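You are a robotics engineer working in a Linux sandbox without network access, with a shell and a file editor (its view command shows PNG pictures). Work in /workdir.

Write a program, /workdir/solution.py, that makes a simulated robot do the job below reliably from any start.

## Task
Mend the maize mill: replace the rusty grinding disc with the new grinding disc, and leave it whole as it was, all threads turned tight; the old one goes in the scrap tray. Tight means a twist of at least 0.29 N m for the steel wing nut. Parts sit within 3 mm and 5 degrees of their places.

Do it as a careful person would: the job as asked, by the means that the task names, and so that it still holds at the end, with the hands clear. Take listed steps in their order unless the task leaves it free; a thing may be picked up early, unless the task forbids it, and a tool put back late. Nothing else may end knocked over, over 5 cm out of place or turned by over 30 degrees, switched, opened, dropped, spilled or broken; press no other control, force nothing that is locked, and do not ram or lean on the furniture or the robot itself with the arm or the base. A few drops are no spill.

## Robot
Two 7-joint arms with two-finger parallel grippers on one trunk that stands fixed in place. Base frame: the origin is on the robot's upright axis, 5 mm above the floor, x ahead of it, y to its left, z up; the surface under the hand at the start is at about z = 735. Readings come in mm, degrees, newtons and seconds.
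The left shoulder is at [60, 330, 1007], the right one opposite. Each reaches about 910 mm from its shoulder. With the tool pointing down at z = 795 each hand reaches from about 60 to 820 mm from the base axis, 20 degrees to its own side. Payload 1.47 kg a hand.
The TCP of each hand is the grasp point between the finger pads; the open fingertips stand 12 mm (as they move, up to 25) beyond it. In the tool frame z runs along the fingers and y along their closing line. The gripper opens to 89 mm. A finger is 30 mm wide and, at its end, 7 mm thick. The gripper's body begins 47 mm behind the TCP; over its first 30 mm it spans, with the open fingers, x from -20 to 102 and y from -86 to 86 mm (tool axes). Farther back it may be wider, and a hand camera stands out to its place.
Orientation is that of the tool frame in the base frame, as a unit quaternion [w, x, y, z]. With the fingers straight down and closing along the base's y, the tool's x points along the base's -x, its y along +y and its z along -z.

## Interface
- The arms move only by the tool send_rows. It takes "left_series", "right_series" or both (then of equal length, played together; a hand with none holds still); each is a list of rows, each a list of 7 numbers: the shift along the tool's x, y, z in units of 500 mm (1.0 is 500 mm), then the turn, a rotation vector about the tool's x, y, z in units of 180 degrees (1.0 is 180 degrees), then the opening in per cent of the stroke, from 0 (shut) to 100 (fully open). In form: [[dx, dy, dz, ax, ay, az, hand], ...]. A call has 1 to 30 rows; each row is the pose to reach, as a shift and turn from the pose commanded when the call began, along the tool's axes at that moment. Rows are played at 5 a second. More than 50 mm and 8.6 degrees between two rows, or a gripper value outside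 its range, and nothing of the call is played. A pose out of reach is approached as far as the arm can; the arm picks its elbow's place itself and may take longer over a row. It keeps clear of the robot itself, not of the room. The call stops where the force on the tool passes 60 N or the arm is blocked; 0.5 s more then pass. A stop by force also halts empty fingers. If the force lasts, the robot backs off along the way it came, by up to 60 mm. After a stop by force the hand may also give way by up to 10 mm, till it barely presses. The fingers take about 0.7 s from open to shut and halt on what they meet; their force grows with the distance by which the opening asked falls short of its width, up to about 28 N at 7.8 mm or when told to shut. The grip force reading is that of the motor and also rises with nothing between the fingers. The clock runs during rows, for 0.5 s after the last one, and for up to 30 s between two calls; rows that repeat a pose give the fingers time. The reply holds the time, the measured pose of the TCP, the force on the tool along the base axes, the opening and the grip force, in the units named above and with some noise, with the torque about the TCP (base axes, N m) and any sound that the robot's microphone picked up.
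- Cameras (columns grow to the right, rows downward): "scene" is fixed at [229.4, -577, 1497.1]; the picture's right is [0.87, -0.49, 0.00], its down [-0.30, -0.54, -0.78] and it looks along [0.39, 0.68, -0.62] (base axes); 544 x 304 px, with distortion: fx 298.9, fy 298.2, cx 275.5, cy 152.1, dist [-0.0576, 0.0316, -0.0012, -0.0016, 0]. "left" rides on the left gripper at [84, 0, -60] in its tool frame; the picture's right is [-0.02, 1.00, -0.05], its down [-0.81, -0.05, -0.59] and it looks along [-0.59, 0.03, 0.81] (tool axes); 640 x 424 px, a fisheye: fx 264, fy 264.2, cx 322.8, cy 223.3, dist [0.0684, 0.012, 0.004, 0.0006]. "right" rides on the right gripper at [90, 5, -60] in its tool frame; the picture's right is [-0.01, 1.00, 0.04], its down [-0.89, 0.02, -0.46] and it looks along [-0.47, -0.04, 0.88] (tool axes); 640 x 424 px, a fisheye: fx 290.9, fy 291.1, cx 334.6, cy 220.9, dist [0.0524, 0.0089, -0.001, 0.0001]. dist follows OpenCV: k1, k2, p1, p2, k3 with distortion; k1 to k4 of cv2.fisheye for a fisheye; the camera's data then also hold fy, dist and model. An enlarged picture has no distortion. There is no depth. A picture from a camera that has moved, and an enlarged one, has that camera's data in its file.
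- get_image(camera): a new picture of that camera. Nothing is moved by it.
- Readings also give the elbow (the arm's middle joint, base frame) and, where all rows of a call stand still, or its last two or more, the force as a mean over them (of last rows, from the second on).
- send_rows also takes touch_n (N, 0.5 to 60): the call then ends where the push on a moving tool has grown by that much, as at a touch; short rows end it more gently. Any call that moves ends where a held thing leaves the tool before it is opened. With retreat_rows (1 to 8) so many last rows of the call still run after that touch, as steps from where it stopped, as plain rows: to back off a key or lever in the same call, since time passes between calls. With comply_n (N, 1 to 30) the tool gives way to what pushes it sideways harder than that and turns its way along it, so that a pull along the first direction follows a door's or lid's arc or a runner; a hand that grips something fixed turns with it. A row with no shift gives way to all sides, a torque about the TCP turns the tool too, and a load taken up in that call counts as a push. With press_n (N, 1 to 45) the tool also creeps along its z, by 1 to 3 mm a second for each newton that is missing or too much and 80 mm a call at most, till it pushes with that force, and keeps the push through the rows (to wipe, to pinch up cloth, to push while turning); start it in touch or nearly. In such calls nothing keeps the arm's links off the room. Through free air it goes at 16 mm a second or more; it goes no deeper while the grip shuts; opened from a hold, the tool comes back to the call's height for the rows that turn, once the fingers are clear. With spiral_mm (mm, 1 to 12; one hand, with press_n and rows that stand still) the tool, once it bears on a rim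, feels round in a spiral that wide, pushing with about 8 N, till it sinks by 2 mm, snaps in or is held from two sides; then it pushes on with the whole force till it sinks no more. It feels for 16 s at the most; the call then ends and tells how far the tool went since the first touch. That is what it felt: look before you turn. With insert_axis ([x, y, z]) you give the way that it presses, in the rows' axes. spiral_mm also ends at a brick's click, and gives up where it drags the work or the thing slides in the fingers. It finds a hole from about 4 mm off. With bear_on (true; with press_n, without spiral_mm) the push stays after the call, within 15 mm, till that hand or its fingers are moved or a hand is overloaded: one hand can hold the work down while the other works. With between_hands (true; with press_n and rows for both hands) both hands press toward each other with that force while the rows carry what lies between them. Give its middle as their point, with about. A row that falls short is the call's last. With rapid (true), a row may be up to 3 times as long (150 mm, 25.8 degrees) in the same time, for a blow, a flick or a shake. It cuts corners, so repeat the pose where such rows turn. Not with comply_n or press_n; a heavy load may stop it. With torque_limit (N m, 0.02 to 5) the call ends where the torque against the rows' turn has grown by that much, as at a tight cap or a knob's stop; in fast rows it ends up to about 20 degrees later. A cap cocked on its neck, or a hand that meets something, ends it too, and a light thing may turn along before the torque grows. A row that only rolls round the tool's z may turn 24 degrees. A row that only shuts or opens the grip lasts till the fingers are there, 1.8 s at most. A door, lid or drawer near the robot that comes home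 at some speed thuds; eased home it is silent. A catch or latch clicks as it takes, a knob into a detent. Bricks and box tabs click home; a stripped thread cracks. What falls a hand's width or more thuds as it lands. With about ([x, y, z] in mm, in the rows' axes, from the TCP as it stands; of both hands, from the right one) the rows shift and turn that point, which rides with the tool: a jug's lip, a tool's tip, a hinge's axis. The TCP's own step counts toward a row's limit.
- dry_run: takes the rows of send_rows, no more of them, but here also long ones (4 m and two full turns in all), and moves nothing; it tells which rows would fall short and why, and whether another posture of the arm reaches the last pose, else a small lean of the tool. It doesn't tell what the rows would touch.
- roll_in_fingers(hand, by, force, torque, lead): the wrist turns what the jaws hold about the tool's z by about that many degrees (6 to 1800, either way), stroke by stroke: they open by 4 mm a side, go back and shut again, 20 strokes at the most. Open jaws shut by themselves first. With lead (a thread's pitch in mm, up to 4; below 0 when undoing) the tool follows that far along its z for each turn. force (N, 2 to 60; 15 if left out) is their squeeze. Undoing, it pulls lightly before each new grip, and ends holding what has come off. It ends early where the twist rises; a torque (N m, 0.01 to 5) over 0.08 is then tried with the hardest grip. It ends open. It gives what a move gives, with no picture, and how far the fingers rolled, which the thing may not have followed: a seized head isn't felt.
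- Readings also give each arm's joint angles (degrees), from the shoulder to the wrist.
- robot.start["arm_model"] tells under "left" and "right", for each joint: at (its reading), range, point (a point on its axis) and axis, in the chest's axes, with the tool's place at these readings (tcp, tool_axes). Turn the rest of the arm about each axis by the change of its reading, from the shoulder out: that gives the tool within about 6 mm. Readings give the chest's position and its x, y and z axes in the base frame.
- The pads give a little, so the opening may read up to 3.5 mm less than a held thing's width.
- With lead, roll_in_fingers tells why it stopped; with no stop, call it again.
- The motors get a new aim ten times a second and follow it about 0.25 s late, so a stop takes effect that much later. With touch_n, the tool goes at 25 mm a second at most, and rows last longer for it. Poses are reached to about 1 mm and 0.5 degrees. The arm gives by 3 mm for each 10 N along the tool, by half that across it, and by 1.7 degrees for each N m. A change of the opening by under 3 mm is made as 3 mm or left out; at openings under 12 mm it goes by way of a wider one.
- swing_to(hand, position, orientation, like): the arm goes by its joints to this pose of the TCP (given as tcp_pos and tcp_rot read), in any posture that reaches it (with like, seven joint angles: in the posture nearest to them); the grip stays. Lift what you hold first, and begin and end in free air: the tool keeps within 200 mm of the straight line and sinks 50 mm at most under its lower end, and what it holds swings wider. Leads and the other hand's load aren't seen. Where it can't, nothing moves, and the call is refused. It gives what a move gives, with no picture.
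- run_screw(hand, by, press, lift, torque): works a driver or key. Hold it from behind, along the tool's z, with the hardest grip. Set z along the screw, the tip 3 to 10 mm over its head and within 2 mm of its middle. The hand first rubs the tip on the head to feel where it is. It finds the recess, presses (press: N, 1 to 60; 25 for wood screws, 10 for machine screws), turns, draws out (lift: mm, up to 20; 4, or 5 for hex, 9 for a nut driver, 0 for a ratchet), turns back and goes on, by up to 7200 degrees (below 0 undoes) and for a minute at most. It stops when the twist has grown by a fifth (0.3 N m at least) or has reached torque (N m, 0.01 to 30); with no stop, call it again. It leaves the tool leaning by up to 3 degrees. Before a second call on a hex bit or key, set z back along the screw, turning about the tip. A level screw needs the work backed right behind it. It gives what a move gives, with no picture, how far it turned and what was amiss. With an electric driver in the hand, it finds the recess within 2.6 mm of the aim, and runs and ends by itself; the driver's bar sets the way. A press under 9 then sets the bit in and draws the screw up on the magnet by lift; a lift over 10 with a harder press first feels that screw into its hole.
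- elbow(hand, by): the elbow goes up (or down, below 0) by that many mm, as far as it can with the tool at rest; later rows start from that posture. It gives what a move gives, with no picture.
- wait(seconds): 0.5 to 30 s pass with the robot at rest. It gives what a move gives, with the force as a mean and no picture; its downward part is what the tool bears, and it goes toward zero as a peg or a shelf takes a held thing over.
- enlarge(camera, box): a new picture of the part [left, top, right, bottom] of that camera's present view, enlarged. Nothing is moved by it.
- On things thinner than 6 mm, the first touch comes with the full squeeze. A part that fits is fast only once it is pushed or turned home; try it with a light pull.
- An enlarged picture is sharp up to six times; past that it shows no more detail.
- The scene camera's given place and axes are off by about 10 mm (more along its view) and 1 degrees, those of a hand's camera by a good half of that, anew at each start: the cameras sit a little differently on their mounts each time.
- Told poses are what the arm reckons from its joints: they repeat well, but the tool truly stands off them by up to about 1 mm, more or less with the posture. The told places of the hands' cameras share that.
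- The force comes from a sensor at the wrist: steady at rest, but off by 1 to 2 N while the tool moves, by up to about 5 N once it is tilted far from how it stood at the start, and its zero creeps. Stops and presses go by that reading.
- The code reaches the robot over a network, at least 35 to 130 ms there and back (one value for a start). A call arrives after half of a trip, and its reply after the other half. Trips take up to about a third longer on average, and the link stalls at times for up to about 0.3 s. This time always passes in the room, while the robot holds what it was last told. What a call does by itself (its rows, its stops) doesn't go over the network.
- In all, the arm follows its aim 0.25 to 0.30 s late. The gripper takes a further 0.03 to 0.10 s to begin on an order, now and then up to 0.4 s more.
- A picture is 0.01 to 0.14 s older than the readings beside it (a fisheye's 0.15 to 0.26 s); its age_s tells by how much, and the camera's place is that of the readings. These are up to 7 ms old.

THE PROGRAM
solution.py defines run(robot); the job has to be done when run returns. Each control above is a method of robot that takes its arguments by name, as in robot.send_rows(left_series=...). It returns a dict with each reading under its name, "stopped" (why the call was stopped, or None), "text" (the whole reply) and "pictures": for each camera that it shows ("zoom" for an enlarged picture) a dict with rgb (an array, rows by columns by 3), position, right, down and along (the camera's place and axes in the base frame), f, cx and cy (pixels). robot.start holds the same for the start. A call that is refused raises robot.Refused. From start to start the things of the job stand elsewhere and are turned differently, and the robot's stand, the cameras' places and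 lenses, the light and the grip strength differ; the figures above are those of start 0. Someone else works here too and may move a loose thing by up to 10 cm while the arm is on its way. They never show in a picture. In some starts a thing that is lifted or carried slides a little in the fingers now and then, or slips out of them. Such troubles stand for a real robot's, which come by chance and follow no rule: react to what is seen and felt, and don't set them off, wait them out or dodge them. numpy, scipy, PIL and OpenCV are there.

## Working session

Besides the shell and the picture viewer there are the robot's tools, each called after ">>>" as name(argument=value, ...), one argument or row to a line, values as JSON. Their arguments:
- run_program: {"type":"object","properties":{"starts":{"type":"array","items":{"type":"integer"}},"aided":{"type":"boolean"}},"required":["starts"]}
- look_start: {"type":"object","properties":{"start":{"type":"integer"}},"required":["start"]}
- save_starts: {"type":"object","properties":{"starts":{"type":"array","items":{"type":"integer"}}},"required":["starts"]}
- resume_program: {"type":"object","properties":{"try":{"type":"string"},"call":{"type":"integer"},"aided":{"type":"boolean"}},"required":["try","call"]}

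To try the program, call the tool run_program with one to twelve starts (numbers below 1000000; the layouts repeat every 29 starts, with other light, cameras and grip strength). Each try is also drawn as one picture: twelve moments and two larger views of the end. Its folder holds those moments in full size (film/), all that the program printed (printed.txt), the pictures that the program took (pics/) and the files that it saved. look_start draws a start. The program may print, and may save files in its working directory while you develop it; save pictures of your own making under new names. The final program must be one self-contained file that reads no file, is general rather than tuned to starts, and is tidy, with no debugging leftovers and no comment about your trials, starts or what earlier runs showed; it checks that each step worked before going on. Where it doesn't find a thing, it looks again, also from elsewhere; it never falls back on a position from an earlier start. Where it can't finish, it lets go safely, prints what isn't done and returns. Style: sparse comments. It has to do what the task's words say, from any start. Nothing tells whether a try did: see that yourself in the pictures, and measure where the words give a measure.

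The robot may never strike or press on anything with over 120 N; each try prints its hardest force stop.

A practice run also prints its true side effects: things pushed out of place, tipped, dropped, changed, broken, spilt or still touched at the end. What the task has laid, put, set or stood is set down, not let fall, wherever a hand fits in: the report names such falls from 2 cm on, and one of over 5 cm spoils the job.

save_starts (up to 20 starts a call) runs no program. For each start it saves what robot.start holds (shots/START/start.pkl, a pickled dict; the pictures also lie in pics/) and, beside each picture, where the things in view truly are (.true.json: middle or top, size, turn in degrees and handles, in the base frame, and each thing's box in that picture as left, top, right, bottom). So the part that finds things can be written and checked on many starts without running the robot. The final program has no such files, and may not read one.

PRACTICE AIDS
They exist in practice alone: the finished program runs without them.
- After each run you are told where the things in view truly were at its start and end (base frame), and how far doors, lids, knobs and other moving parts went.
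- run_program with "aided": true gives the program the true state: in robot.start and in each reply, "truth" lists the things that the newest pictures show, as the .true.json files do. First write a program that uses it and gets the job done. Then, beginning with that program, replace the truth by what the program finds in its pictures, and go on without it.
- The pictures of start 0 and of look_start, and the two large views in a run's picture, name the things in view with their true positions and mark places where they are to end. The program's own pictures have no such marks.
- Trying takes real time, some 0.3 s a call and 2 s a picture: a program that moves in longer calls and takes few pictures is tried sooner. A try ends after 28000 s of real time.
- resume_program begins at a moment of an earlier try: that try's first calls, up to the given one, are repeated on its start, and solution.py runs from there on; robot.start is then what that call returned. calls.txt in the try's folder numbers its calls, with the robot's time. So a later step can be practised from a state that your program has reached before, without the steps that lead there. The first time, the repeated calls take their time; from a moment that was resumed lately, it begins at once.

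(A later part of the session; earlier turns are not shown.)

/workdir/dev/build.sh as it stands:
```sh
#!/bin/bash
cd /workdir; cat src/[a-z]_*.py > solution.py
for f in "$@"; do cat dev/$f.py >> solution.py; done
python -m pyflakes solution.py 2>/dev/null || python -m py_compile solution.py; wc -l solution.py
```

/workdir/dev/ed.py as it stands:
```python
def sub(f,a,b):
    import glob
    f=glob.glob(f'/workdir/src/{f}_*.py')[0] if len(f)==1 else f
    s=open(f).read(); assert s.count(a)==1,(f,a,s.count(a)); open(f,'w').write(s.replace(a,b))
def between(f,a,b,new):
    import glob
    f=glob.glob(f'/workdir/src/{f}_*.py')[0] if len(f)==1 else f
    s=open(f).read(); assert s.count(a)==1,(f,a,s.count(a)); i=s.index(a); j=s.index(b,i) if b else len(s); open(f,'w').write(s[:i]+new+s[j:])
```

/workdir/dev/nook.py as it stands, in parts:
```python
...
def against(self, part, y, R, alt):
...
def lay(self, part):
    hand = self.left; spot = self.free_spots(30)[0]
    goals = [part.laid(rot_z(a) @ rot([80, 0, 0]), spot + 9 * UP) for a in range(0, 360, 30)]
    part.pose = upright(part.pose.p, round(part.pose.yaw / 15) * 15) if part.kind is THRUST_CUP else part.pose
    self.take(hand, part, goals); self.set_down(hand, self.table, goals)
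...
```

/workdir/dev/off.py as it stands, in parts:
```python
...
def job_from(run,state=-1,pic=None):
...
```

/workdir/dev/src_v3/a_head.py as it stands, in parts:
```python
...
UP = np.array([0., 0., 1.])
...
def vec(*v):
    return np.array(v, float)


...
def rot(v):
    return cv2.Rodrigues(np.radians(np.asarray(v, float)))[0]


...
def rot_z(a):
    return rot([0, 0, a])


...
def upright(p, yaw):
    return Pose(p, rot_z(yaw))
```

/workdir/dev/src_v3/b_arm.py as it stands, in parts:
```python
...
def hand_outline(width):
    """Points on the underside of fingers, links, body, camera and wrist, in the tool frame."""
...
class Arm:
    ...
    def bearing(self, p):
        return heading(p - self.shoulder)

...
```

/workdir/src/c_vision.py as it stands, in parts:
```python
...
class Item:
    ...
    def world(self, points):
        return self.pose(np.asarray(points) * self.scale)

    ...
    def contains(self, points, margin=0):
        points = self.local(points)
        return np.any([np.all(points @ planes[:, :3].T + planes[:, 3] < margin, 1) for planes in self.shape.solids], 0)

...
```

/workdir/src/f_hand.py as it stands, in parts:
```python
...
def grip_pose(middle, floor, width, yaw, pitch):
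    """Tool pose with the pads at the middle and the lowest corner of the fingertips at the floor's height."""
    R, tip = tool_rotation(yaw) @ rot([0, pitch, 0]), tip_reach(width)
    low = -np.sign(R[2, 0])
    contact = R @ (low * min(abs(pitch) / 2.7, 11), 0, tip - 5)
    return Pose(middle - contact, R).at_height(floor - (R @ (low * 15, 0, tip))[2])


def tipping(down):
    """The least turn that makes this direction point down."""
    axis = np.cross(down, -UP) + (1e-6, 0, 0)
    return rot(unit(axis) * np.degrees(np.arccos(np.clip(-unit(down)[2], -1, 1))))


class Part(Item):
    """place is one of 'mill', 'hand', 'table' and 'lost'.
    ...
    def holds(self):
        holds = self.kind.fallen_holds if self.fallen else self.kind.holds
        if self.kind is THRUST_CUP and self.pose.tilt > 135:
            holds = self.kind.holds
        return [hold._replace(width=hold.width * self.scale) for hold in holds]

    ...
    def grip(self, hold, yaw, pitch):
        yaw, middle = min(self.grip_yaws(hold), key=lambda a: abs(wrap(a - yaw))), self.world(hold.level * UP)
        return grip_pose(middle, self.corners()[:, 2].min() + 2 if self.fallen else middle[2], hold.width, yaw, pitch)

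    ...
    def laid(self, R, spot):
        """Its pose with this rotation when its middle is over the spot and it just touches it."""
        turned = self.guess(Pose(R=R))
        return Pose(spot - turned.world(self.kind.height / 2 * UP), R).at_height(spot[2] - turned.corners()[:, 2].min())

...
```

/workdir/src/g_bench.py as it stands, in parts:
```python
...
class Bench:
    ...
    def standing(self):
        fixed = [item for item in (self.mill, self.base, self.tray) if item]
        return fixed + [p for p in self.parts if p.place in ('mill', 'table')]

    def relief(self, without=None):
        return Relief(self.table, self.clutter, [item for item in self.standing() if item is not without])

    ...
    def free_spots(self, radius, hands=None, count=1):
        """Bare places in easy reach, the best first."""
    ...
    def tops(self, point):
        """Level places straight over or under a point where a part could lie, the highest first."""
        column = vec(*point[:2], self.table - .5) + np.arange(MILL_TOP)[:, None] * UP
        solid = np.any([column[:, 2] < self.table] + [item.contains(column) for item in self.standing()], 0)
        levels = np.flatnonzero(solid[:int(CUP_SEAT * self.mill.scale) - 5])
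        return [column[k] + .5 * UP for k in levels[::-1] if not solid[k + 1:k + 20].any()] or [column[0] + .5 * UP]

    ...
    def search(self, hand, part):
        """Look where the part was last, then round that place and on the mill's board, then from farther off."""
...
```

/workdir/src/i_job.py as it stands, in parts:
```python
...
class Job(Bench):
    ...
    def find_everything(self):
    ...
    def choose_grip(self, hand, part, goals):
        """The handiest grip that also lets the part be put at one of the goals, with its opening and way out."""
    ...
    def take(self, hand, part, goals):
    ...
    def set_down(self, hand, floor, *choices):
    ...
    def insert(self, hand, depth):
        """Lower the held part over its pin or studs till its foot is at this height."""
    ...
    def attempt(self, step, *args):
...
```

```bash
cd /workdir && for r in 029_start378 029_start396; do grep -E "= (grip|held|seen|aimed|inserted|mill)|TROUBLE|> screw_on" runs/$r/log.txt | tail -17 | sed 's/np.float64//g' | cut -c1-230; grep "= mill" runs/$r/log.txt; done
```

```text
 508.2 229  = seen True far wing nut score 0.71 [ 460.7 -100.3  747.8] y-150.9 t0.0 TRUE d [ 0.7 -0.3  0.8] y-151.0 t0
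 514.7 233  = held far wing nut score 0.61 in_hand [-0.14  0.13 36.56] axis [0.19 0.12] yaw 179.5 [ 460.5 -100.1  785.8] y-150.6 t0.3 TRUE d [ 0.5 -0.1 -0.2] y-151.0 t0
 519.7 236  = held far wing nut score 0.65 in_hand [-1.06 -0.   37.45] axis [0.16 0.52] yaw 179.7 [ 574.7 -116.8  791.6] y-158.5 t0.8 TRUE d [-0.3  0.2 -0.4] y-159.0 t0
 527.5 240  = seen True far wing nut score 0.72 [ 576.5 -117.3  748.4] y-159.5 t0.0 TRUE d [ 1.5 -0.3  1.4] y-159.0 t0
 527.5 240 > screw_on far wing nut
 527.5 240   = grip (Hold(width=(3.6852329936723467), level=12.5, across=0), (20.48237151184898), -14, (21.685232993672347), array([ 0.,  0., 38.]))
 537.4 244   = seen True far wing nut score 0.75 [ 575.  -117.5  747.9] y-159.0 t0.0 TRUE d [ 0.  -0.5  0.9] y-159.0 t0
 546.9 251   = held far wing nut score 0.66 in_hand [ 9.94  0.18 38.66] axis [-14.27   0.38] yaw -0.0 [ 574.4 -117.5  786.9] y-158.8 t0.6 TRUE d [-1.6 -0.5  0.9] y-159.0 t0
 560.9 255    = held far wing nut score 0.72 in_hand [ 9.49  0.17 38.9 ] axis [-13.48   0.58] yaw -0.6 [717.2  15.7 943.3] y122.2 t1.2 TRUE d [0.2 0.7 0.3] y122.0 t1
 563.9 257    = held far wing nut score 0.73 in_hand [ 9.5   0.18 39.01] axis [-14.     0.79] yaw -0.8 [716.7  16.2 929.4] y122.1 t0.7 TRUE d [-0.3  1.2  0.4] y121.0 t1
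 569.2 261   = aimed far wing nut off seat [-0.19  0.53 20.81] [716.8  16.9 929.8] y122.1 t0.3
 571.4 262  = inserted far wing nut off seat [0.19 0.81 8.32]
 573.2 264  = seen True far wing nut score 0.73 [717.   16.8 917.3] y121.0 t0.0 TRUE d [0.  0.8 0.3] y121.0 t0
 581.3 268   = seen True far wing nut score 0.73 [717.7  16.5 917.3] y121.8 t0.0 TRUE d [0.7 0.5 0.3] y121.0 t0
 809.6 347    = seen True far wing nut score 0.73 [717.3  15.8 910.2] y-126.6 t0.0 TRUE d [ 0.3 -0.2  0.2] y-126.0 t0
 834.9 364   TROUBLE the near wing nut is out of reach
 834.9 364  TROUBLE the near wing nut is out of reach
 103.2  55 = mill [649.3  14.4 747.6] y1.6 t0.0 s 0.9960 table 748.0 mounts [-4.48  1.42 26.8  -0.32 -0.06  0.08] [-6.15  5.58  8.8  -0.4  -0.3   0.61] tray [ 527. -300.  748.] y15.0 t0.0 new [534.1 101.1 747.2] y-10.9 t0.0
 405.1 199  = seen True far wing nut score 0.73 [464.2 -91.8 736.9] y-149.8 t0.0 TRUE d [0.2 0.2 0.9] y30.0 t0
 412.8 204  = held far wing nut score 0.73 in_hand [ 0.35  0.03 37.79] axis [-0.02 -0.09] yaw 179.8 [464.4 -91.3 775.9] y-149.3 t0.1 TRUE d [0.4 0.7 0.9] y30.0 t0
 417.6 207  = held far wing nut score 0.74 in_hand [ 0.3  -0.   37.83] axis [0.12 0.11] yaw 179.9 [554.3 -81.8 782.4] y-158.6 t0.5 TRUE d [0.3 0.2 0.4] y21.0 t0
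 426.4 212  = seen True far wing nut score 0.81 [554.7 -82.8 736.3] y-158.9 t0.0 TRUE d [-0.3  0.2  0.3] y21.0 t0
 426.4 212 > screw_on far wing nut
 426.4 212   = grip (Hold(width=(3.566127783223598), level=12.5, across=0), (-158.9244183113909), 7, (21.5661277832236), array([ 0.,  0., 38.]))
 431.6 216   = seen True far wing nut score 0.81 [554.7 -82.9 736.7] y-159.0 t0.0 TRUE d [-0.3  0.1  0.7] y21.0 t0
 440.1 222   = held far wing nut score 0.75 in_hand [-4.39 -0.05 38.28] axis [7.13 0.61] yaw -179.8 [555.4 -82.4 774.8] y-159.2 t1.0 TRUE d [0.4 0.6 0.8] y21.0 t0
 446.4 225    = held far wing nut score 0.74 in_hand [-4.41  0.14 38.26] axis [7.22 0.  ] yaw -180.0 [691.8  45.1 928.2] y-178.7 t0.4 TRUE d [0.8 0.1 1.2] y1.0 t1
 449.3 227    = held far wing nut score 0.73 in_hand [-4.39  0.41 38.22] axis [ 7.24 -0.93] yaw -180.0 [691.9  44.8 912.8] y-178.6 t0.8 TRUE d [ 0.9 -0.2  0.8] y1.0 t0
 454.4 231   = aimed far wing nut off seat [ 0.57  0.49 20.53] [692.8  45.6 913.2] y-178.7 t0.2
 456.5 232  = inserted far wing nut off seat [ 0.37 -0.19  7.23]
 458.3 234  = seen True far wing nut score 0.74 [692.9  45.  900.8] y-178.7 t0.0 TRUE d [ 0.9 -0.   1.8] y1.0 t0
 461.9 237   = seen True far wing nut score 0.75 [692.8  45.1 900.3] y-178.9 t0.0 TRUE d [0.8 0.1 1.3] y1.0 t0
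 661.4 310    = seen True far wing nut score 0.75 [693.1  45.2 894.5] y75.2 t0.0 TRUE d [1.1 0.2 1.5] y-105.0 t0
 686.8 327   TROUBLE the near wing nut is out of reach
 686.8 327  TROUBLE the near wing nut is out of reach
 103.4  57 = mill [626.7  43.9 736.6] y1.0 t0.0 s 0.9638 table 736.9 mounts [-7.71  0.57  7.32  0.22 -0.31  0.14] [-3.77  3.51 14.84 -0.12  0.52  0.11] tray [ 701.  -231.   736.9] y5.0 t0.0 new [639.1 356.  736.3] y21.3 t0.0
```

```bash
cd /workdir/dev && cat > t36.py <<'E'
from off import *
from multiprocessing import Pool
import time,collections
def go(seed):
    rng=np.random.default_rng(seed)
    run=['025_start344','025_start346','025_start347','025_start348','025_start355','025_start361'][seed%6]
    j=job_from(run,5); h=j.left
    part=[j.nuts[0],j.cup,j.nuts[0],j.cup,j.bridge][seed%5]
    part.place='lost'; st=j.standing()
    for _ in range(3000):
        k=rng.integers(len(part.kind.rests)); R=rot_z(rng.uniform(0,360))@tipping(vec(*part.kind.rests[k]))
        q=vec(rng.uniform(-90,20),rng.uniform(-210,115),0); p=j.base.world(q); top=j.tops(p)[-1]
        if top[2]>j.table+20: continue
        pose=part.laid(R,top); pts=pose(part.shape.points*part.scale)+.7*UP
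        if any(i.contains(pts).any() for i in st): continue
        break
    part.pose,part.place=pose,'table'
    spot=j.free_spots(part.radius)[0]
    goals=[part.laid(rot_z(a)@R,spot+5*UP) for a in range(0,360,60)]
    t=time.time()
    try: hold,yaw,pitch,op,away=j.choose_grip(h,part,goals)
    except Trouble: return part.name,k,top[2]>j.table+5,'reach',time.time()-t
    hits=j.relief(part).hits(part.grip(hold,yaw,pitch)(hand_outline(round(op))),away)
    return part.name,int(k),bool(top[2]>j.table+5),'hits' if hits else 'main' if hold==part.holds[0] else 'alt',time.time()-t
if __name__=='__main__':
    cv2.setNumThreads(1)
    R=Pool(2).map(go,range(300)); C=collections.defaultdict(collections.Counter)
    for r in R: C[r[:3]][r[3]]+=1
    for k in sorted(C): print(k,dict(C[k]))
    print(max(r[4] for r in R))
E
time python t36.py
```

```text
('brass cup', 0, False) {'main': 21, 'hits': 5}
('brass cup', 0, True) {'hits': 13, 'main': 2}
('brass cup', 1, False) {'alt': 6, 'hits': 15, 'main': 4}
('brass cup', 1, True) {'hits': 19, 'alt': 1, 'main': 1}
('brass cup', 2, False) {'main': 7, 'hits': 8}
('brass cup', 2, True) {'hits': 16, 'main': 2}
('bridge', 0, False) {'main': 18}
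('bridge', 0, True) {'hits': 3, 'main': 7}
('bridge', 1, False) {'hits': 3, 'main': 2}
('bridge', 1, True) {'hits': 23, 'main': 4}
('near wing nut', 0, False) {'alt': 7, 'main': 8, 'hits': 5}
('near wing nut', 0, True) {'hits': 15, 'alt': 2}
('near wing nut', 1, False) {'hits': 6, 'alt': 5, 'main': 1}
('near wing nut', 1, True) {'main': 1, 'hits': 23}
('near wing nut', 2, False) {'hits': 6, 'alt': 12, 'main': 5}
('near wing nut', 2, True) {'hits': 23, 'alt': 1}
1.7698578834533691
real	0m48.965s
user	1m33.160s
sys	0m0.947s
```

```bash
cd /workdir && python - <<'E'
import sys; sys.path.insert(0,'dev')
from ed import *
between('dev/nook.py','def lay(self',None,'''def lay(self, part):
    hand = self.left; relief = self.relief(part); holds = Part.holds
    def effort(place): return sum(hand.effort(grip_pose(place.p, self.table + 2, part.width, place.yaw + 180, pitch), part.width + 18, relief) for pitch in (-28, 0, 50))
    place = min((upright(spot, hand.bearing(spot) + a) for spot in self.free_spots(part.radius, count=20) for a in (-120, -90, 90, 120)), key=effort)
    goals = [part.laid(place.R @ rot_z(a), place.p + 5 * UP) for a in (90, -90)]
    self.take(hand, part, goals); self.set_down(hand, self.table, goals)
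    goals = [part.laid(rot(place.R @ (0, -76, 0)) @ part.pose.R, place.p + 9 * UP)]
    self.take(hand, part, goals)
    try: self.set_down(hand, self.table, goals)
    except Trouble as e: print(e); self.search(hand, part)
def mend(self):
    self.find_everything(); self.attempt(lambda: 0)
    for p in (*self.nuts, self.bridge, self.cup):
        self.attempt(self.remove, p)
        if p in (self.nuts[0], self.cup):
            try:
                lay(self, p); print('laid', p.name, round(p.pose.tilt))
                against(self, p, -150, rot_z(-p.pose.yaw + 10) @ p.pose.R, True)
            except Trouble as e: print('hook', e)
            self.attempt(self.make_ready, self.left, p); print('ready', round(p.pose.tilt))
    return []
Job.mend = mend
''')
E
dev/build.sh log nook
```

```text
1962 solution.py
```

>>> run_program(
  starts=[391,396],
  aided=true,
)

```text
start 391: the program ran to its end; ended at 1710 s after 810 calls; force stops 0; side effects: none; picture: runs/030_start391/film.png
truly, at the start (base frame, mm): new grinding disc middle [479.0, 101.0, 741.0], turned -168.0 degrees; brass thrust cup middle [627.0, 108.0, 866.0], turned -96.0 degrees; mill bridge middle [627.0, 108.0, 890.0], turned -96.0 degrees; steel wing nut middle [563.0, 114.0, 895.0], turned 138.0 degrees; steel wing nut middle [691.0, 101.0, 896.0], turned -160.0 degrees; rusty grinding disc middle [627.0, 108.0, 847.0], turned -96.0 degrees; scrap top [618.0, -183.0, 735.0], turned -119.0 degrees
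truly, at the end (base frame, mm): new grinding disc middle [479.0, 101.0, 741.0], turned -168.0 degrees; brass thrust cup middle [546.0, 501.0, 740.0], turned 69.0 degrees; mill bridge middle [484.0, 271.0, 758.0], turned -90.0 degrees; steel wing nut middle [426.0, -122.0, 741.0], turned -44.0 degrees; steel wing nut middle [612.0, 450.0, 741.0], turned 179.0 degrees; rusty grinding disc middle [627.0, 108.0, 847.0], turned -96.0 degrees; scrap top [618.0, -183.0, 735.0], turned -119.0 degrees
hook the near wing nut slipped out of the fingers
ready 0
Trying again: the far wing nut slipped out of the fingers.
Trying again: the brass cup slipped out of the fingers.
the brass cup cannot be put in place as it is held
laid brass cup 180
hook the brass cup is out of reach
Trying again: the brass cup is not seen where it was put.
Trying again: the brass cup was not found.
Trying again: the brass cup slipped out of the fingers.
ready 0
The mill is mended.

start 396: the program ran to its end; ended at 728 s after 368 calls; force stops 0; side effects: none; picture: runs/030_start396/film.png
truly, at the start (base frame, mm): new grinding disc middle [639.0, 356.0, 747.0], turned 21.0 degrees; brass thrust cup middle [627.0, 44.0, 874.0], turned -89.0 degrees; mill bridge middle [627.0, 44.0, 899.0], turned -89.0 degrees; steel wing nut middle [561.0, 43.0, 905.0], turned 116.0 degrees; steel wing nut middle [692.0, 45.0, 905.0], turned 147.0 degrees; rusty grinding disc middle [627.0, 44.0, 855.0], turned -89.0 degrees; scrap top [704.0, -237.0, 740.0], turned -85.0 degrees
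truly, at the end (base frame, mm): new grinding disc middle [639.0, 356.0, 747.0], turned 21.0 degrees; brass thrust cup middle [547.0, 417.0, 745.0], turned 57.0 degrees; mill bridge middle [420.0, -40.0, 764.0], turned -150.0 degrees; steel wing nut middle [556.0, -99.0, 746.0], turned 8.0 degrees; steel wing nut middle [472.0, 181.0, 746.0], turned 60.0 degrees; rusty grinding disc middle [627.0, 44.0, 855.0], turned -89.0 degrees; scrap top [704.0, -237.0, 740.0], turned -85.0 degrees; jar of honey middle [564.0, -452.0, 789.0], turned -18.0 degrees
the near wing nut is not seen where it was put
laid near wing nut 0
ready 0
laid brass cup 90
hook the brass cup did not come to rest where it should
ready 0
The mill is mended.
```

```bash
cd /workdir && F='= (grip|held|seen)|TROUBLE|> (stand_up|park|search)'; grep -E "$F" runs/030_start396/log.txt | tail -42 | sed 's/np.float64//g; s/\([0-9]\.[0-9]\)[0-9]\{3,\}/\1/g; s/  */ /g' | cut -c1-200
```

```text
 504.4 248 = seen True far wing nut score 0.75 [472.2 180.5 737. ] y-120.3 t0.0 TRUE d [ 0.2 -0.5 1. ] y60.0 t0
 504.4 248 = grip (Hold(width=(5.4), level=42, across=0), (180.9), 0, (23.4), array([ 0., 0., 38.]))
 510.0 251 = seen True bridge score 0.97 [627.1 44. 872. ] y1.0 t0.0 TRUE d [ 0.1 -0. 1. ] y-89.0 t0
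 517.3 256 = held bridge score 0.96 in_hand [ 0.13 0.01 65.26] axis [-0.43 0.08] yaw 0.1 [626.9 43.6 917.9] y1.0 t0.1 TRUE d [-0.1 0.6 0.9] y-89.0 t0
 517.3 256 > park left
 523.6 259 = held bridge score 0.87 in_hand [-0.03 0.01 65.54] axis [-0.26 0.11] yaw 0.1 [419.8 -40. 783.8] y-60.0 t0.3 TRUE d [-0.2 -0. 0.8] y-150.0 t0
 532.5 264 = seen True bridge score 0.94 [420.4 -40.5 736.8] y-59.9 t0.0 TRUE d [ 0.4 -0.5 0.8] y-150.0 t0
 532.5 264 = grip (Hold(width=(23.0), level=4.2, across=None), np.int64(150), 0, (41.0), array([ 0., 0., 38.]))
 537.8 267 = seen True brass cup score 0.83 [627. 44.2 866.2] y1.0 t0.0 TRUE d [0. 0.2 0.2] y-89.0 t0
 544.2 272 = held brass cup score 0.81 in_hand [-0.68 0.13 29.53] axis [0.38 0.02] yaw -31.0 [626.1 44.6 883.4] y1.1 t0.5 TRUE d [ 0.1 0.6 -0.6] y-89.0 t0
 544.2 272 > park left
 550.4 275 = held brass cup score 0.83 in_hand [-0.69 0.17 29.52] axis [ 0.44 -0.08] yaw -31.0 [578.4 255.8 782.6] y30.2 t0.3 TRUE d [-0.6 -0.2 -0.4] y-60.0 t0
 559.5 280 = seen True brass cup score 0.82 [581.6 255.9 736.9] y29.8 t0.0 TRUE d [-0.4 -0.1 0.9] y-60.0 t0
 559.5 280 = grip (Hold(width=(23.0), level=4.2, across=None), np.int64(180), 0, (41.0), array([ 0., 0., 38.]))
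 563.1 283 = seen True brass cup score 0.82 [581.8 255.7 737. ] y29.8 t0.0 TRUE d [-0.2 -0.3 1. ] y-60.0 t0
 571.4 288 = held brass cup score 0.84 in_hand [-1.45 0.17 30.67] axis [ 0.27 -0.06] yaw -30.0 [580.1 256.4 773.2] y29.9 t0.5 TRUE d [-0.9 0.4 -0.8] y-60.0 t0
 576.6 291 = held brass cup score 0.83 in_hand [-1.41 0.2 30.56] axis [ 0.4 -0.18] yaw -30.0 [548.1 412.8 781.9] y9.8 t0.0 TRUE d [-0.9 -0.2 -0.1] y-80.0 t1
 585.3 296 = seen True brass cup score 0.81 [548.5 411.6 737.1] y9.1 t0.0 TRUE d [0.5 0.6 1.1] y-81.0 t0
 585.3 296 = grip (Hold(width=(23.0), level=4.2, across=None), np.int64(285), 42, (41.0), array([ 0., 0., 38.]))
 594.8 300 = seen True brass cup score 0.77 [548.1 411.5 737.1] y9.1 t0.0 TRUE d [0.1 0.5 1.1] y-81.0 t0
 600.8 304 = held brass cup score 0.82 in_hand [-21. 0.05 25.45] axis [49.36 0.37] yaw 93.1 [549.6 407.3 774.2] y9.5 t17.8 TRUE d [ 1.6 -4.7 0.2] y-81.0 t0
 606.0 307 = held brass cup score 0.86 in_hand [-20.99 0.02 25.23] axis [49.55 0.5 ] yaw 93.1 [549.7 403.4 796.9] y9.4 t76.4 TRUE d [ 1.7 -9.6 13.9] y-82.0 t58
 613.3 311 = seen True brass cup score 0.85 [546.3 417.3 747.7] y8.4 t89.7 TRUE d [ 1.3 -8.7 11.7] y-172.0 t90
 613.3 311 = grip (Hold(width=(17.7), level=9, across=0), (188.3), 7, (35.7), array([ 0., 0., 38.]))
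 620.3 314 = seen True brass cup score 0.77 [546.2 417.6 747.7] y7.8 t89.7 TRUE d [ 1.2 -8.4 11.7] y-172.0 t90
 628.4 319 = held brass cup score 0.88 in_hand [-2.53 8.08 16.88] axis [ -0.25 -57.29] yaw -0.2 [545.5 418.5 785.1] y7.9 t89.8 TRUE d [ 1.5 -8.5 12.1] y-171.0 t90
 639.5 323 = held brass cup score 0.86 in_hand [-2.48 8.12 16.77] axis [ -0.25 -57.29] yaw -0.2 [558.9 -92.9 791.3] y-169.1 t89.9 TRUE d [-1.1 8.1 12.3] y11.0 t90
 644.6 325 TROUBLE the brass cup did not come to rest where it should
 644.6 325 > park left
 653.3 328 = held brass cup score 0.88 in_hand [-2.51 8.12 16.85] axis [ -0.25 -57.29] yaw -0.2 [579.7 247.3 793.9] y0.1 t89.8 TRUE d [-0.3 -7.7 11.9] y-175.0 t90
 661.4 333 = seen True brass cup score 0.79 [574.8 247. 748.2] y0.5 t90.6 TRUE d [ 0.8 -8. 16.2] y-180.0 t90
 661.4 333 > stand_up left brass cup
 661.4 333 = grip (Hold(width=(23.0), level=9, across=90), (90.4), 0, (41.0), array([ 0., 0., 38.]))
 667.9 336 = seen True brass cup score 0.81 [574.4 247.2 748. ] y0.6 t90.7 TRUE d [ 0.4 -7.8 16. ] y-180.0 t90
 676.0 341 = held brass cup score 0.81 in_hand [ 8.71 0.14 15.17] axis [-57.3 -0. ] yaw -90.0 [574.3 247.9 785. ] y0.7 t90.3 TRUE d [ 0.3 -8.1 16. ] y-180.0 t90
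 684.6 344 = held brass cup score 0.82 in_hand [ 8.83 0.18 15.11] axis [-57.3 -0. ] yaw -90.0 [546.6 421.2 792.8] y-170.8 t90.1 TRUE d [-1.4 8.2 15.8] y9.0 t90
 691.8 348 = seen True brass cup score 0.84 [548.1 421.7 747.9] y-170.8 t90.7 TRUE d [-0.9 7.7 15.9] y9.0 t90
 691.8 348 = grip (Hold(width=(23.0), level=9, across=90), (-80.7), 49, (41.0), array([ 0., 0., 38.]))
 697.1 351 = seen True brass cup score 0.80 [548.1 421.9 747.1] y-171.0 t91.7 TRUE d [-0.9 7.9 15.1] y9.0 t90
 705.0 356 = held brass cup score 0.83 in_hand [-2.31 0.17 24.31] axis [-38.99 -0.03] yaw -89.8 [547.9 422.4 784.5] y-171.0 t92.2 TRUE d [-1.1 8.4 15.5] y10.0 t90
 710.9 359 = held brass cup score 0.82 in_hand [-2.36 0.19 24.4 ] axis [-38.84 -0.11] yaw -89.8 [547.9 414.2 788.3] y-170.4 t12.4 TRUE d [-0.1 0.2 2.3] y60.0 t10
 718.8 364 = seen True brass cup score 0.81 [547.1 416.8 736.4] y-170.5 t0.0 TRUE d [ 0.1 -0.2 0.4] y57.0 t0
```

```bash
cd /workdir && F='= (grip|seen)|TROUBLE|NEWPLACE|> (stand_up|park|search)'; grep -E "$F" runs/030_start391/log.txt | sed 's/np.float64//g; s/\([0-9]\.[0-9]\)[0-9]\{3,\}/\1/g; s/  */ /g' | awk '{k=$0; sub(/^ *[0-9.]+ +[0-9]+ /,"",k); if (k!=p) print; p=k}' | awk '$1>780' | cut -c1-150
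```

```text
 791.3 424 = seen False brass cup score 0.30 [452.3 -9.2 731.6] y29.9 t0.0 TRUE d [ -97.7 -504.2 -37.4] y-137.0 t0
 800.7 430 = seen False brass cup score 0.25 [452.3 -9.2 731.6] y29.9 t0.0 TRUE d [ -97.7 -504.2 -37.4] y-137.0 t0
 805.4 433 = seen False brass cup score 0.26 [452.3 -9.2 731.6] y29.9 t0.0 TRUE d [ -97.7 -504.2 -37.4] y-137.0 t0
 809.8 436 = seen False brass cup score 0.33 [452.3 -9.2 731.6] y29.9 t0.0 TRUE d [ -97.7 -504.2 -37.4] y-137.0 t0
 815.2 439 = seen False brass cup score 0.31 [452.3 -9.2 731.6] y29.9 t0.0 TRUE d [ -97.7 -504.2 -37.4] y-137.0 t0
 819.3 442 = seen False brass cup score 0.32 [452.3 -9.2 731.6] y29.9 t0.0 TRUE d [ -97.7 -504.2 -37.4] y-137.0 t0
 858.2 458 = seen False brass cup score 0.30 [452.3 -9.2 731.6] y29.9 t0.0 TRUE d [ -97.7 -504.2 -37.4] y-137.0 t0
 870.7 464 = seen False brass cup score 0.27 [452.3 -9.2 731.6] y29.9 t0.0 TRUE d [ -97.7 -504.2 -37.4] y-137.0 t0
 879.4 467 = seen False brass cup score 0.31 [452.3 -9.2 731.6] y29.9 t0.0 TRUE d [ -97.7 -504.2 -37.4] y-137.0 t0
 913.5 470 = seen False brass cup score 0.00 [452.3 -9.2 731.6] y29.9 t0.0 TRUE d [ -97.7 -504.2 -37.4] y-137.0 t0
 917.8 473 = seen False brass cup score 0.15 [452.3 -9.2 731.6] y29.9 t0.0 TRUE d [ -97.7 -504.2 -37.4] y-137.0 t0
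 950.1 490 = seen False brass cup score 0.34 [452.3 -9.2 731.6] y29.9 t0.0 TRUE d [ -97.7 -504.2 -37.4] y-137.0 t0
 964.5 496 = seen False brass cup score 0.18 [452.3 -9.2 731.6] y29.9 t0.0 TRUE d [ -97.7 -504.2 -37.4] y-137.0 t0
 971.0 499 = seen False brass cup score 0.33 [452.3 -9.2 731.6] y29.9 t0.0 TRUE d [ -97.7 -504.2 -37.4] y-137.0 t0
1005.5 502 = seen False brass cup score 0.27 [452.3 -9.2 731.6] y29.9 t0.0 TRUE d [ -97.7 -504.2 -37.4] y-137.0 t0
1065.5 530 = seen False brass cup score 0.18 [452.3 -9.2 731.6] y29.9 t0.0 TRUE d [ -97.7 -504.2 -37.4] y-137.0 t0
1069.4 533 = seen False brass cup score 0.20 [452.3 -9.2 731.6] y29.9 t0.0 TRUE d [ -97.7 -504.2 -37.4] y-137.0 t0
1109.4 540 = seen False brass cup score 0.30 [452.3 -9.2 731.6] y29.9 t0.0 TRUE d [ -97.7 -504.2 -37.4] y-137.0 t0
1114.4 543 = seen False brass cup score 0.37 [452.3 -9.2 731.6] y29.9 t0.0 TRUE d [ -97.7 -504.2 -37.4] y-137.0 t0
1174.5 558 = seen False brass cup score 0.00 [452.3 -9.2 731.6] y29.9 t0.0 TRUE d [ -97.7 -504.2 -37.4] y-137.0 t0
1178.8 561 = seen False brass cup score 0.36 [452.3 -9.2 731.6] y29.9 t0.0 TRUE d [ -97.7 -504.2 -37.4] y-137.0 t0
1178.8 561 TROUBLE the brass cup was not found
1178.8 561 > search left brass cup
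1184.4 564 = seen False brass cup score 0.02 [452.3 -9.2 731.6] y29.9 t0.0 TRUE d [ -97.7 -504.2 -37.4] y-137.0 t0
1222.2 583 = seen False brass cup score 0.30 [452.3 -9.2 731.6] y29.9 t0.0 TRUE d [ -97.7 -504.2 -37.4] y-137.0 t0
1237.4 592 = seen False brass cup score 0.24 [452.3 -9.2 731.6] y29.9 t0.0 TRUE d [ -97.7 -504.2 -37.4] y-137.0 t0
1243.2 595 = seen False brass cup score 0.31 [452.3 -9.2 731.6] y29.9 t0.0 TRUE d [ -97.7 -504.2 -37.4] y-137.0 t0
1249.8 598 = seen False brass cup score 0.30 [452.3 -9.2 731.6] y29.9 t0.0 TRUE d [ -97.7 -504.2 -37.4] y-137.0 t0
1255.7 601 = seen False brass cup score 0.22 [452.3 -9.2 731.6] y29.9 t0.0 TRUE d [ -97.7 -504.2 -37.4] y-137.0 t0
1303.6 622 = seen False brass cup score 0.00 [452.3 -9.2 731.6] y29.9 t0.0 TRUE d [ -97.7 -504.2 -37.4] y-137.0 t0
1309.7 625 = seen False brass cup score 0.21 [452.3 -9.2 731.6] y29.9 t0.0 TRUE d [ -97.7 -504.2 -37.4] y-137.0 t0
1343.7 628 = seen False brass cup score 0.31 [452.3 -9.2 731.6] y29.9 t0.0 TRUE d [ -97.7 -504.2 -37.4] y-137.0 t0
1388.8 651 = seen False brass cup score 0.17 [452.3 -9.2 731.6] y29.9 t0.0 TRUE d [ -97.7 -504.2 -37.4] y-137.0 t0
1396.3 654 = seen False brass cup score 0.36 [452.3 -9.2 731.6] y29.9 t0.0 TRUE d [ -97.7 -504.2 -37.4] y-137.0 t0
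1404.2 657 = seen False brass cup score 0.28 [452.3 -9.2 731.6] y29.9 t0.0 TRUE d [ -97.7 -504.2 -37.4] y-137.0 t0
1472.1 678 = seen True brass cup score 0.80 [639.7 518.4 748.4] y0.0 t180.0 TRUE d [ 89.7 23.4 -20.6] y-137.0 t0
1472.1 678 = seen None brass cup score 0.80 [639.7 518.4 748.4] y0.0 t180.0 TRUE d [ 89.7 23.4 -20.6] y-137.0 t0
1472.1 678 > stand_up left brass cup
1472.1 678 = grip (Hold(width=(22.4), level=4.2, across=None), np.int64(180), 0, (40.4), array([ 0., 0., 38.]))
1478.1 681 = seen True brass cup score 0.80 [639.7 518.4 747.6] y0.0 t180.0 TRUE d [ 89.7 23.4 -21.4] y-137.0 t0
1483.9 685 NEWPLACE brass thrust cup [549. 496. 747.] -> [640. 518. 740.] tilt 180
1486.1 686 NEWPLACE brass thrust cup [640. 518. 740.] -> [640. 518. 777.] tilt 180
1498.9 695 = seen True brass cup score 0.80 [548.1 497.1 747.6] y18.8 t180.0 TRUE d [ 0.1 1.1 16.6] y-75.0 t180
1498.9 695 = grip (Hold(width=(22.4), level=4.2, across=None), np.int64(285), 49, (40.4), array([ 0., 0., 38.]))
1507.7 699 = seen True brass cup score 0.84 [548.6 496.8 748.3] y18.8 t180.0 TRUE d [ 0.6 0.8 17.3] y-75.0 t180
1528.2 712 = seen True brass cup score 0.79 [542.6 503.6 742.2] y14.4 t90.1 TRUE d [-1.4 7.6 14.2] y-166.0 t90
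1528.2 712 > stand_up left brass cup
1528.2 712 = grip (Hold(width=(22.4), level=9, across=90), (284.4), 0, (40.4), array([ 0., 0., 38.]))
1532.8 715 = seen True brass cup score 0.81 [542.9 503.6 741.3] y14.2 t91.0 TRUE d [-1.1 7.6 13.3] y-166.0 t90
1540.4 719 TROUBLE the brass cup slipped out of the fingers
1540.4 719 > search left brass cup
1546.1 722 = seen False brass cup score 0.13 [543. 503.6 779.4] y14.2 t91.0 TRUE d [-2. 7.6 51.4] y-167.0 t89
1577.7 740 = seen True brass cup score 0.81 [559.1 459.1 748.1] y0.0 t180.0 TRUE d [ 14.1 -36.9 20.1] y-167.0 t89
1577.7 740 = seen None brass cup score 0.81 [559.1 459.1 748.1] y0.0 t180.0 TRUE d [ 14.1 -36.9 20.1] y-167.0 t89
1577.7 740 > stand_up left brass cup
1577.7 740 = grip (Hold(width=(22.4), level=4.2, across=None), np.int64(165), 0, (40.4), array([ 0., 0., 38.]))
1584.2 743 = seen True brass cup score 0.81 [558.5 458.8 747.4] y0.0 t180.0 TRUE d [ 13.5 -37.2 19.4] y-167.0 t89
1591.3 747 NEWPLACE brass thrust cup [640. 518. 777.] -> [558. 459. 740.] tilt 180
1593.5 748 NEWPLACE brass thrust cup [558. 459. 740.] -> [557. 459. 777.] tilt 180
1609.8 757 = seen True brass cup score 0.79 [413.6 -21.1 747.3] y-44.7 t180.0 TRUE d [ 0.6 -0.1 16.3] y-129.0 t180
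1609.8 757 = grip (Hold(width=(22.4), level=4.2, across=None), np.int64(225), 49, (40.4), array([ 0., 0., 38.]))
1617.4 760 = seen True brass cup score 0.84 [413.8 -21.1 747.9] y-44.7 t180.0 TRUE d [ 0.8 -0.1 16.9] y-129.0 t180
1624.4 764 NEWPLACE brass thrust cup [413. -21. 748.] -> [413. -22. 777.] tilt 180
1637.8 773 = seen True brass cup score 0.82 [421.7 -16.2 741.7] y-43.2 t90.0 TRUE d [ 5.7 5.8 14.7] y-43.0 t90
1637.8 773 > stand_up left brass cup
1637.8 773 = grip (Hold(width=(22.4), level=9, across=90), (46.7), 0, (40.4), array([ 0., 0., 38.]))
1646.8 776 = seen True brass cup score 0.80 [422.2 -15.7 741.2] y-43.4 t89.4 TRUE d [ 6.2 6.3 14.2] y-43.0 t90
1669.1 788 = seen True brass cup score 0.84 [545.8 503.6 741.5] y19.1 t89.6 TRUE d [-2.2 8.6 14.5] y19.0 t90
1669.1 788 = grip (Hold(width=(22.4), level=9, across=90), (289.1), 49, (40.4), array([ 0., 0., 38.]))
1680.5 793 = seen True brass cup score 0.77 [545.8 503.6 741.9] y19.0 t93.4 TRUE d [-2.2 8.6 14.9] y19.0 t90
1701.6 806 = seen True brass cup score 0.79 [546.4 500.6 730.8] y18.6 t0.0 TRUE d [ 0.4 -0.4 -0.2] y69.0 t0
```

```bash
cd /workdir && awk '$1>738 && $1<792' runs/030_start391/log.txt | sed 's/np.float64//g; s/\([0-9]\.[0-9]\)[0-9]\{3,\}/\1/g; s/  */ /g; s/ m \[[^]]*\] q \[[^]]*\]//' | cut -c1-230
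```

```text
 739.2 396 . send l 6 [640.1, 517.3, 826.0] w 88.4 f [0.0, -0.2, 0.2] 
 739.2 397 pic 95
 739.2 397 > rate brass cup 
 739.2 397 > rate brass cup 
 739.2 397 rated 0.79 [640. 518.3 748.3] y0.0 t180.0
 739.2 397 = seen True brass cup score 0.79 [640. 518.3 748.3] y0.0 t180.0 TRUE d [ 90. 23.3 -20.7] y-137.0 t0
 739.2 397 = seen None brass cup score 0.79 [640. 518.3 748.3] y0.0 t180.0 TRUE d [ 90. 23.3 -20.7] y-137.0 t0
 739.2 397 > take left brass cup 
 739.2 397 > choose_grip left brass cup 
 739.2 397 TROUBLE the brass cup is out of reach
 739.2 397 TROUBLE the brass cup is out of reach
 739.2 397 > park left
 739.2 397 > set_down left 731.6 
 739.2 397 > travel left [452.8 -10. 808.2]
 746.3 398 . send l 23 [451.4, -10.6, 909.0] w 88.4 f [1.5, 1.4, -0.3] 
 748.1 399 . send l 5 [451.3, -9.3, 805.3] w 88.4 f [1.5, 1.2, -0.3] 
 748.1 399 > inspect 
 748.1 400 pic 96
 748.1 400 = held brass cup score 0.25 in_hand [16.03 0.13 27.36] axis [-32.27 -0.45] yaw -93.3 [450.6 -7.3 773.6] y29.8 t0.3 TRUE d [ -99.4 -502.3 4.6] y-137.0 t0
 750.6 401 . send l 2 [453.6, -10.8, 806.2] w 88.4 f [1.6, 1.3, -0.4] 
 752.8 402 . send l 8 {'touch_n': 4} [453.1, -11.0, 769.0] w 88.4 f [1.8, 1.3, 0.0] 
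 755.2 403 . send l 9 {'touch_n': 4} [453.0, -11.3, 751.7] w 88.4 f [1.6, 1.4, -0.3] 
 756.8 404 . send l 5 [453.3, -10.7, 790.5] w 88.4 f [1.6, 1.2, -0.2] 
 756.8 404 > observe left brass cup
 756.8 405 pic 97
 756.8 405 = seen False brass cup score 0.02 [452.3 -9.2 731.6] y29.9 t0.0 TRUE d [ -97.7 -504.2 -37.4] y-137.0 t0
 756.8 405 TROUBLE the brass cup is not seen where it was put
 756.8 405 TROUBLE the brass cup is not seen where it was put
 756.8 405 > search left brass cup
 756.8 405 > identify left brass cup 
 756.8 405 > travel left [452.3 -9.2 921.6] 88.7
 760.2 406 . send l 13 [451.4, -8.5, 921.0] w 88.4 f [0.2, -0.4, 0.3] 
 761.4 407 . send l 3 [451.4, -8.7, 921.1] w 88.4 f [0.1, -0.4, 0.2] 
 761.4 408 pic 98
 761.4 408 > rate brass cup 
 761.4 408 > rate brass cup 
 761.4 408 rated 0.02 [451.2 1.6 742.7] y2.4 t89.6
 761.4 408 = seen False brass cup score 0.02 [452.3 -9.2 731.6] y29.9 t0.0 TRUE d [ -97.7 -504.2 -37.4] y-137.0 t0
 761.4 408 > travel left [ 395.7 -28.9 1130. ] 88.7
 768.2 409 . send l 23 [393.0, -28.5, 1129.3] w 88.4 f [0.2, -0.2, 0.3] 
 769.4 410 . send l 3 [393.0, -28.5, 1129.2] w 88.4 f [0.1, -0.3, 0.3] 
 769.4 411 pic 99
 769.4 412 pic 100
 769.4 412 > travel left [ 497.7 -48.5 1130. ] 88.7
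 774.0 413 . send l 19 [494.8, -48.2, 1130.2] w 88.4 f [-0.1, -0.2, 0.3] 
 775.2 414 . send l 3 [494.8, -48.2, 1130.5] w 88.4 f [0.0, -0.1, 0.4] 
 775.2 415 pic 101
 775.2 416 pic 102
 775.2 416 > travel left [ 463.6 49.7 1130. ] 88.7
 779.9 417 . send l 19 [460.8, 50.7, 1129.7] w 88.4 f [0.2, -0.2, 0.2] 
 781.0 418 . send l 3 [460.8, 50.6, 1129.7] w 88.4 f [0.1, -0.2, 0.2] 
 781.0 419 pic 103
 781.0 420 pic 104
 781.0 420 > strangers 
 781.0 420 spots [array([ 560. , -124. , 731.55]), array([ 544. , -152. , 731.55]), array([638. , -98. , 731.55]), array([684. , 10. , 731.55]), array([468. , 248. , 731.55]), array([434. , 248. , 731.55])]
 781.0 420 > identify left brass cup 
 781.0 420 > travel left [ 560. -124. 921.6] 88.7
 788.1 421 . send l 30 [554.8, -119.0, 1130.8] w 88.4 f [0.0, -1.3, 0.8] 
 789.3 422 . send l 3 [557.8, -123.0, 1130.5] w 88.4 f [-0.2, -1.2, 0.8] 
 791.3 423 . send l 7 [559.4, -123.4, 922.4] w 88.4 f [0.1, -0.2, 0.3] 
 791.3 424 pic 105
 791.3 424 > rate brass cup 
 791.3 424 > rate brass cup 
 791.3 424 rated 0.30 [ 560.5 -118.5 742.4] y-119.2 t100.8
 791.3 424 = seen False brass cup score 0.30 [452.3 -9.2 731.6] y29.9 t0.0 TRUE d [ -97.7 -504.2 -37.4] y-137.0 t0
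 791.3 424 > identify left brass cup 
 791.3 424 > travel left [ 544. -152. 921.6] 88.7
```

```bash
cd /workdir && dev/build.sh && awk 'length>120' solution.py; tail -12 solution.py; cp solution.py dev/solution_v4.py; rm -rf dev/src_v4; cp -r src dev/src_v4
```

```text
1830 solution.py
        return undone


def run(robot):
    job = Job(robot)
    undone = job.mend()
    for hand in (job.left, job.right):
        try:
            job.attempt(job.withdraw, hand)
        except (Trouble, robot.Refused):
            undone.append(f'take the {hand.side} hand away')
    print(f'Not done: {"; ".join(undone)}.' if undone else 'The mill is mended.')
```

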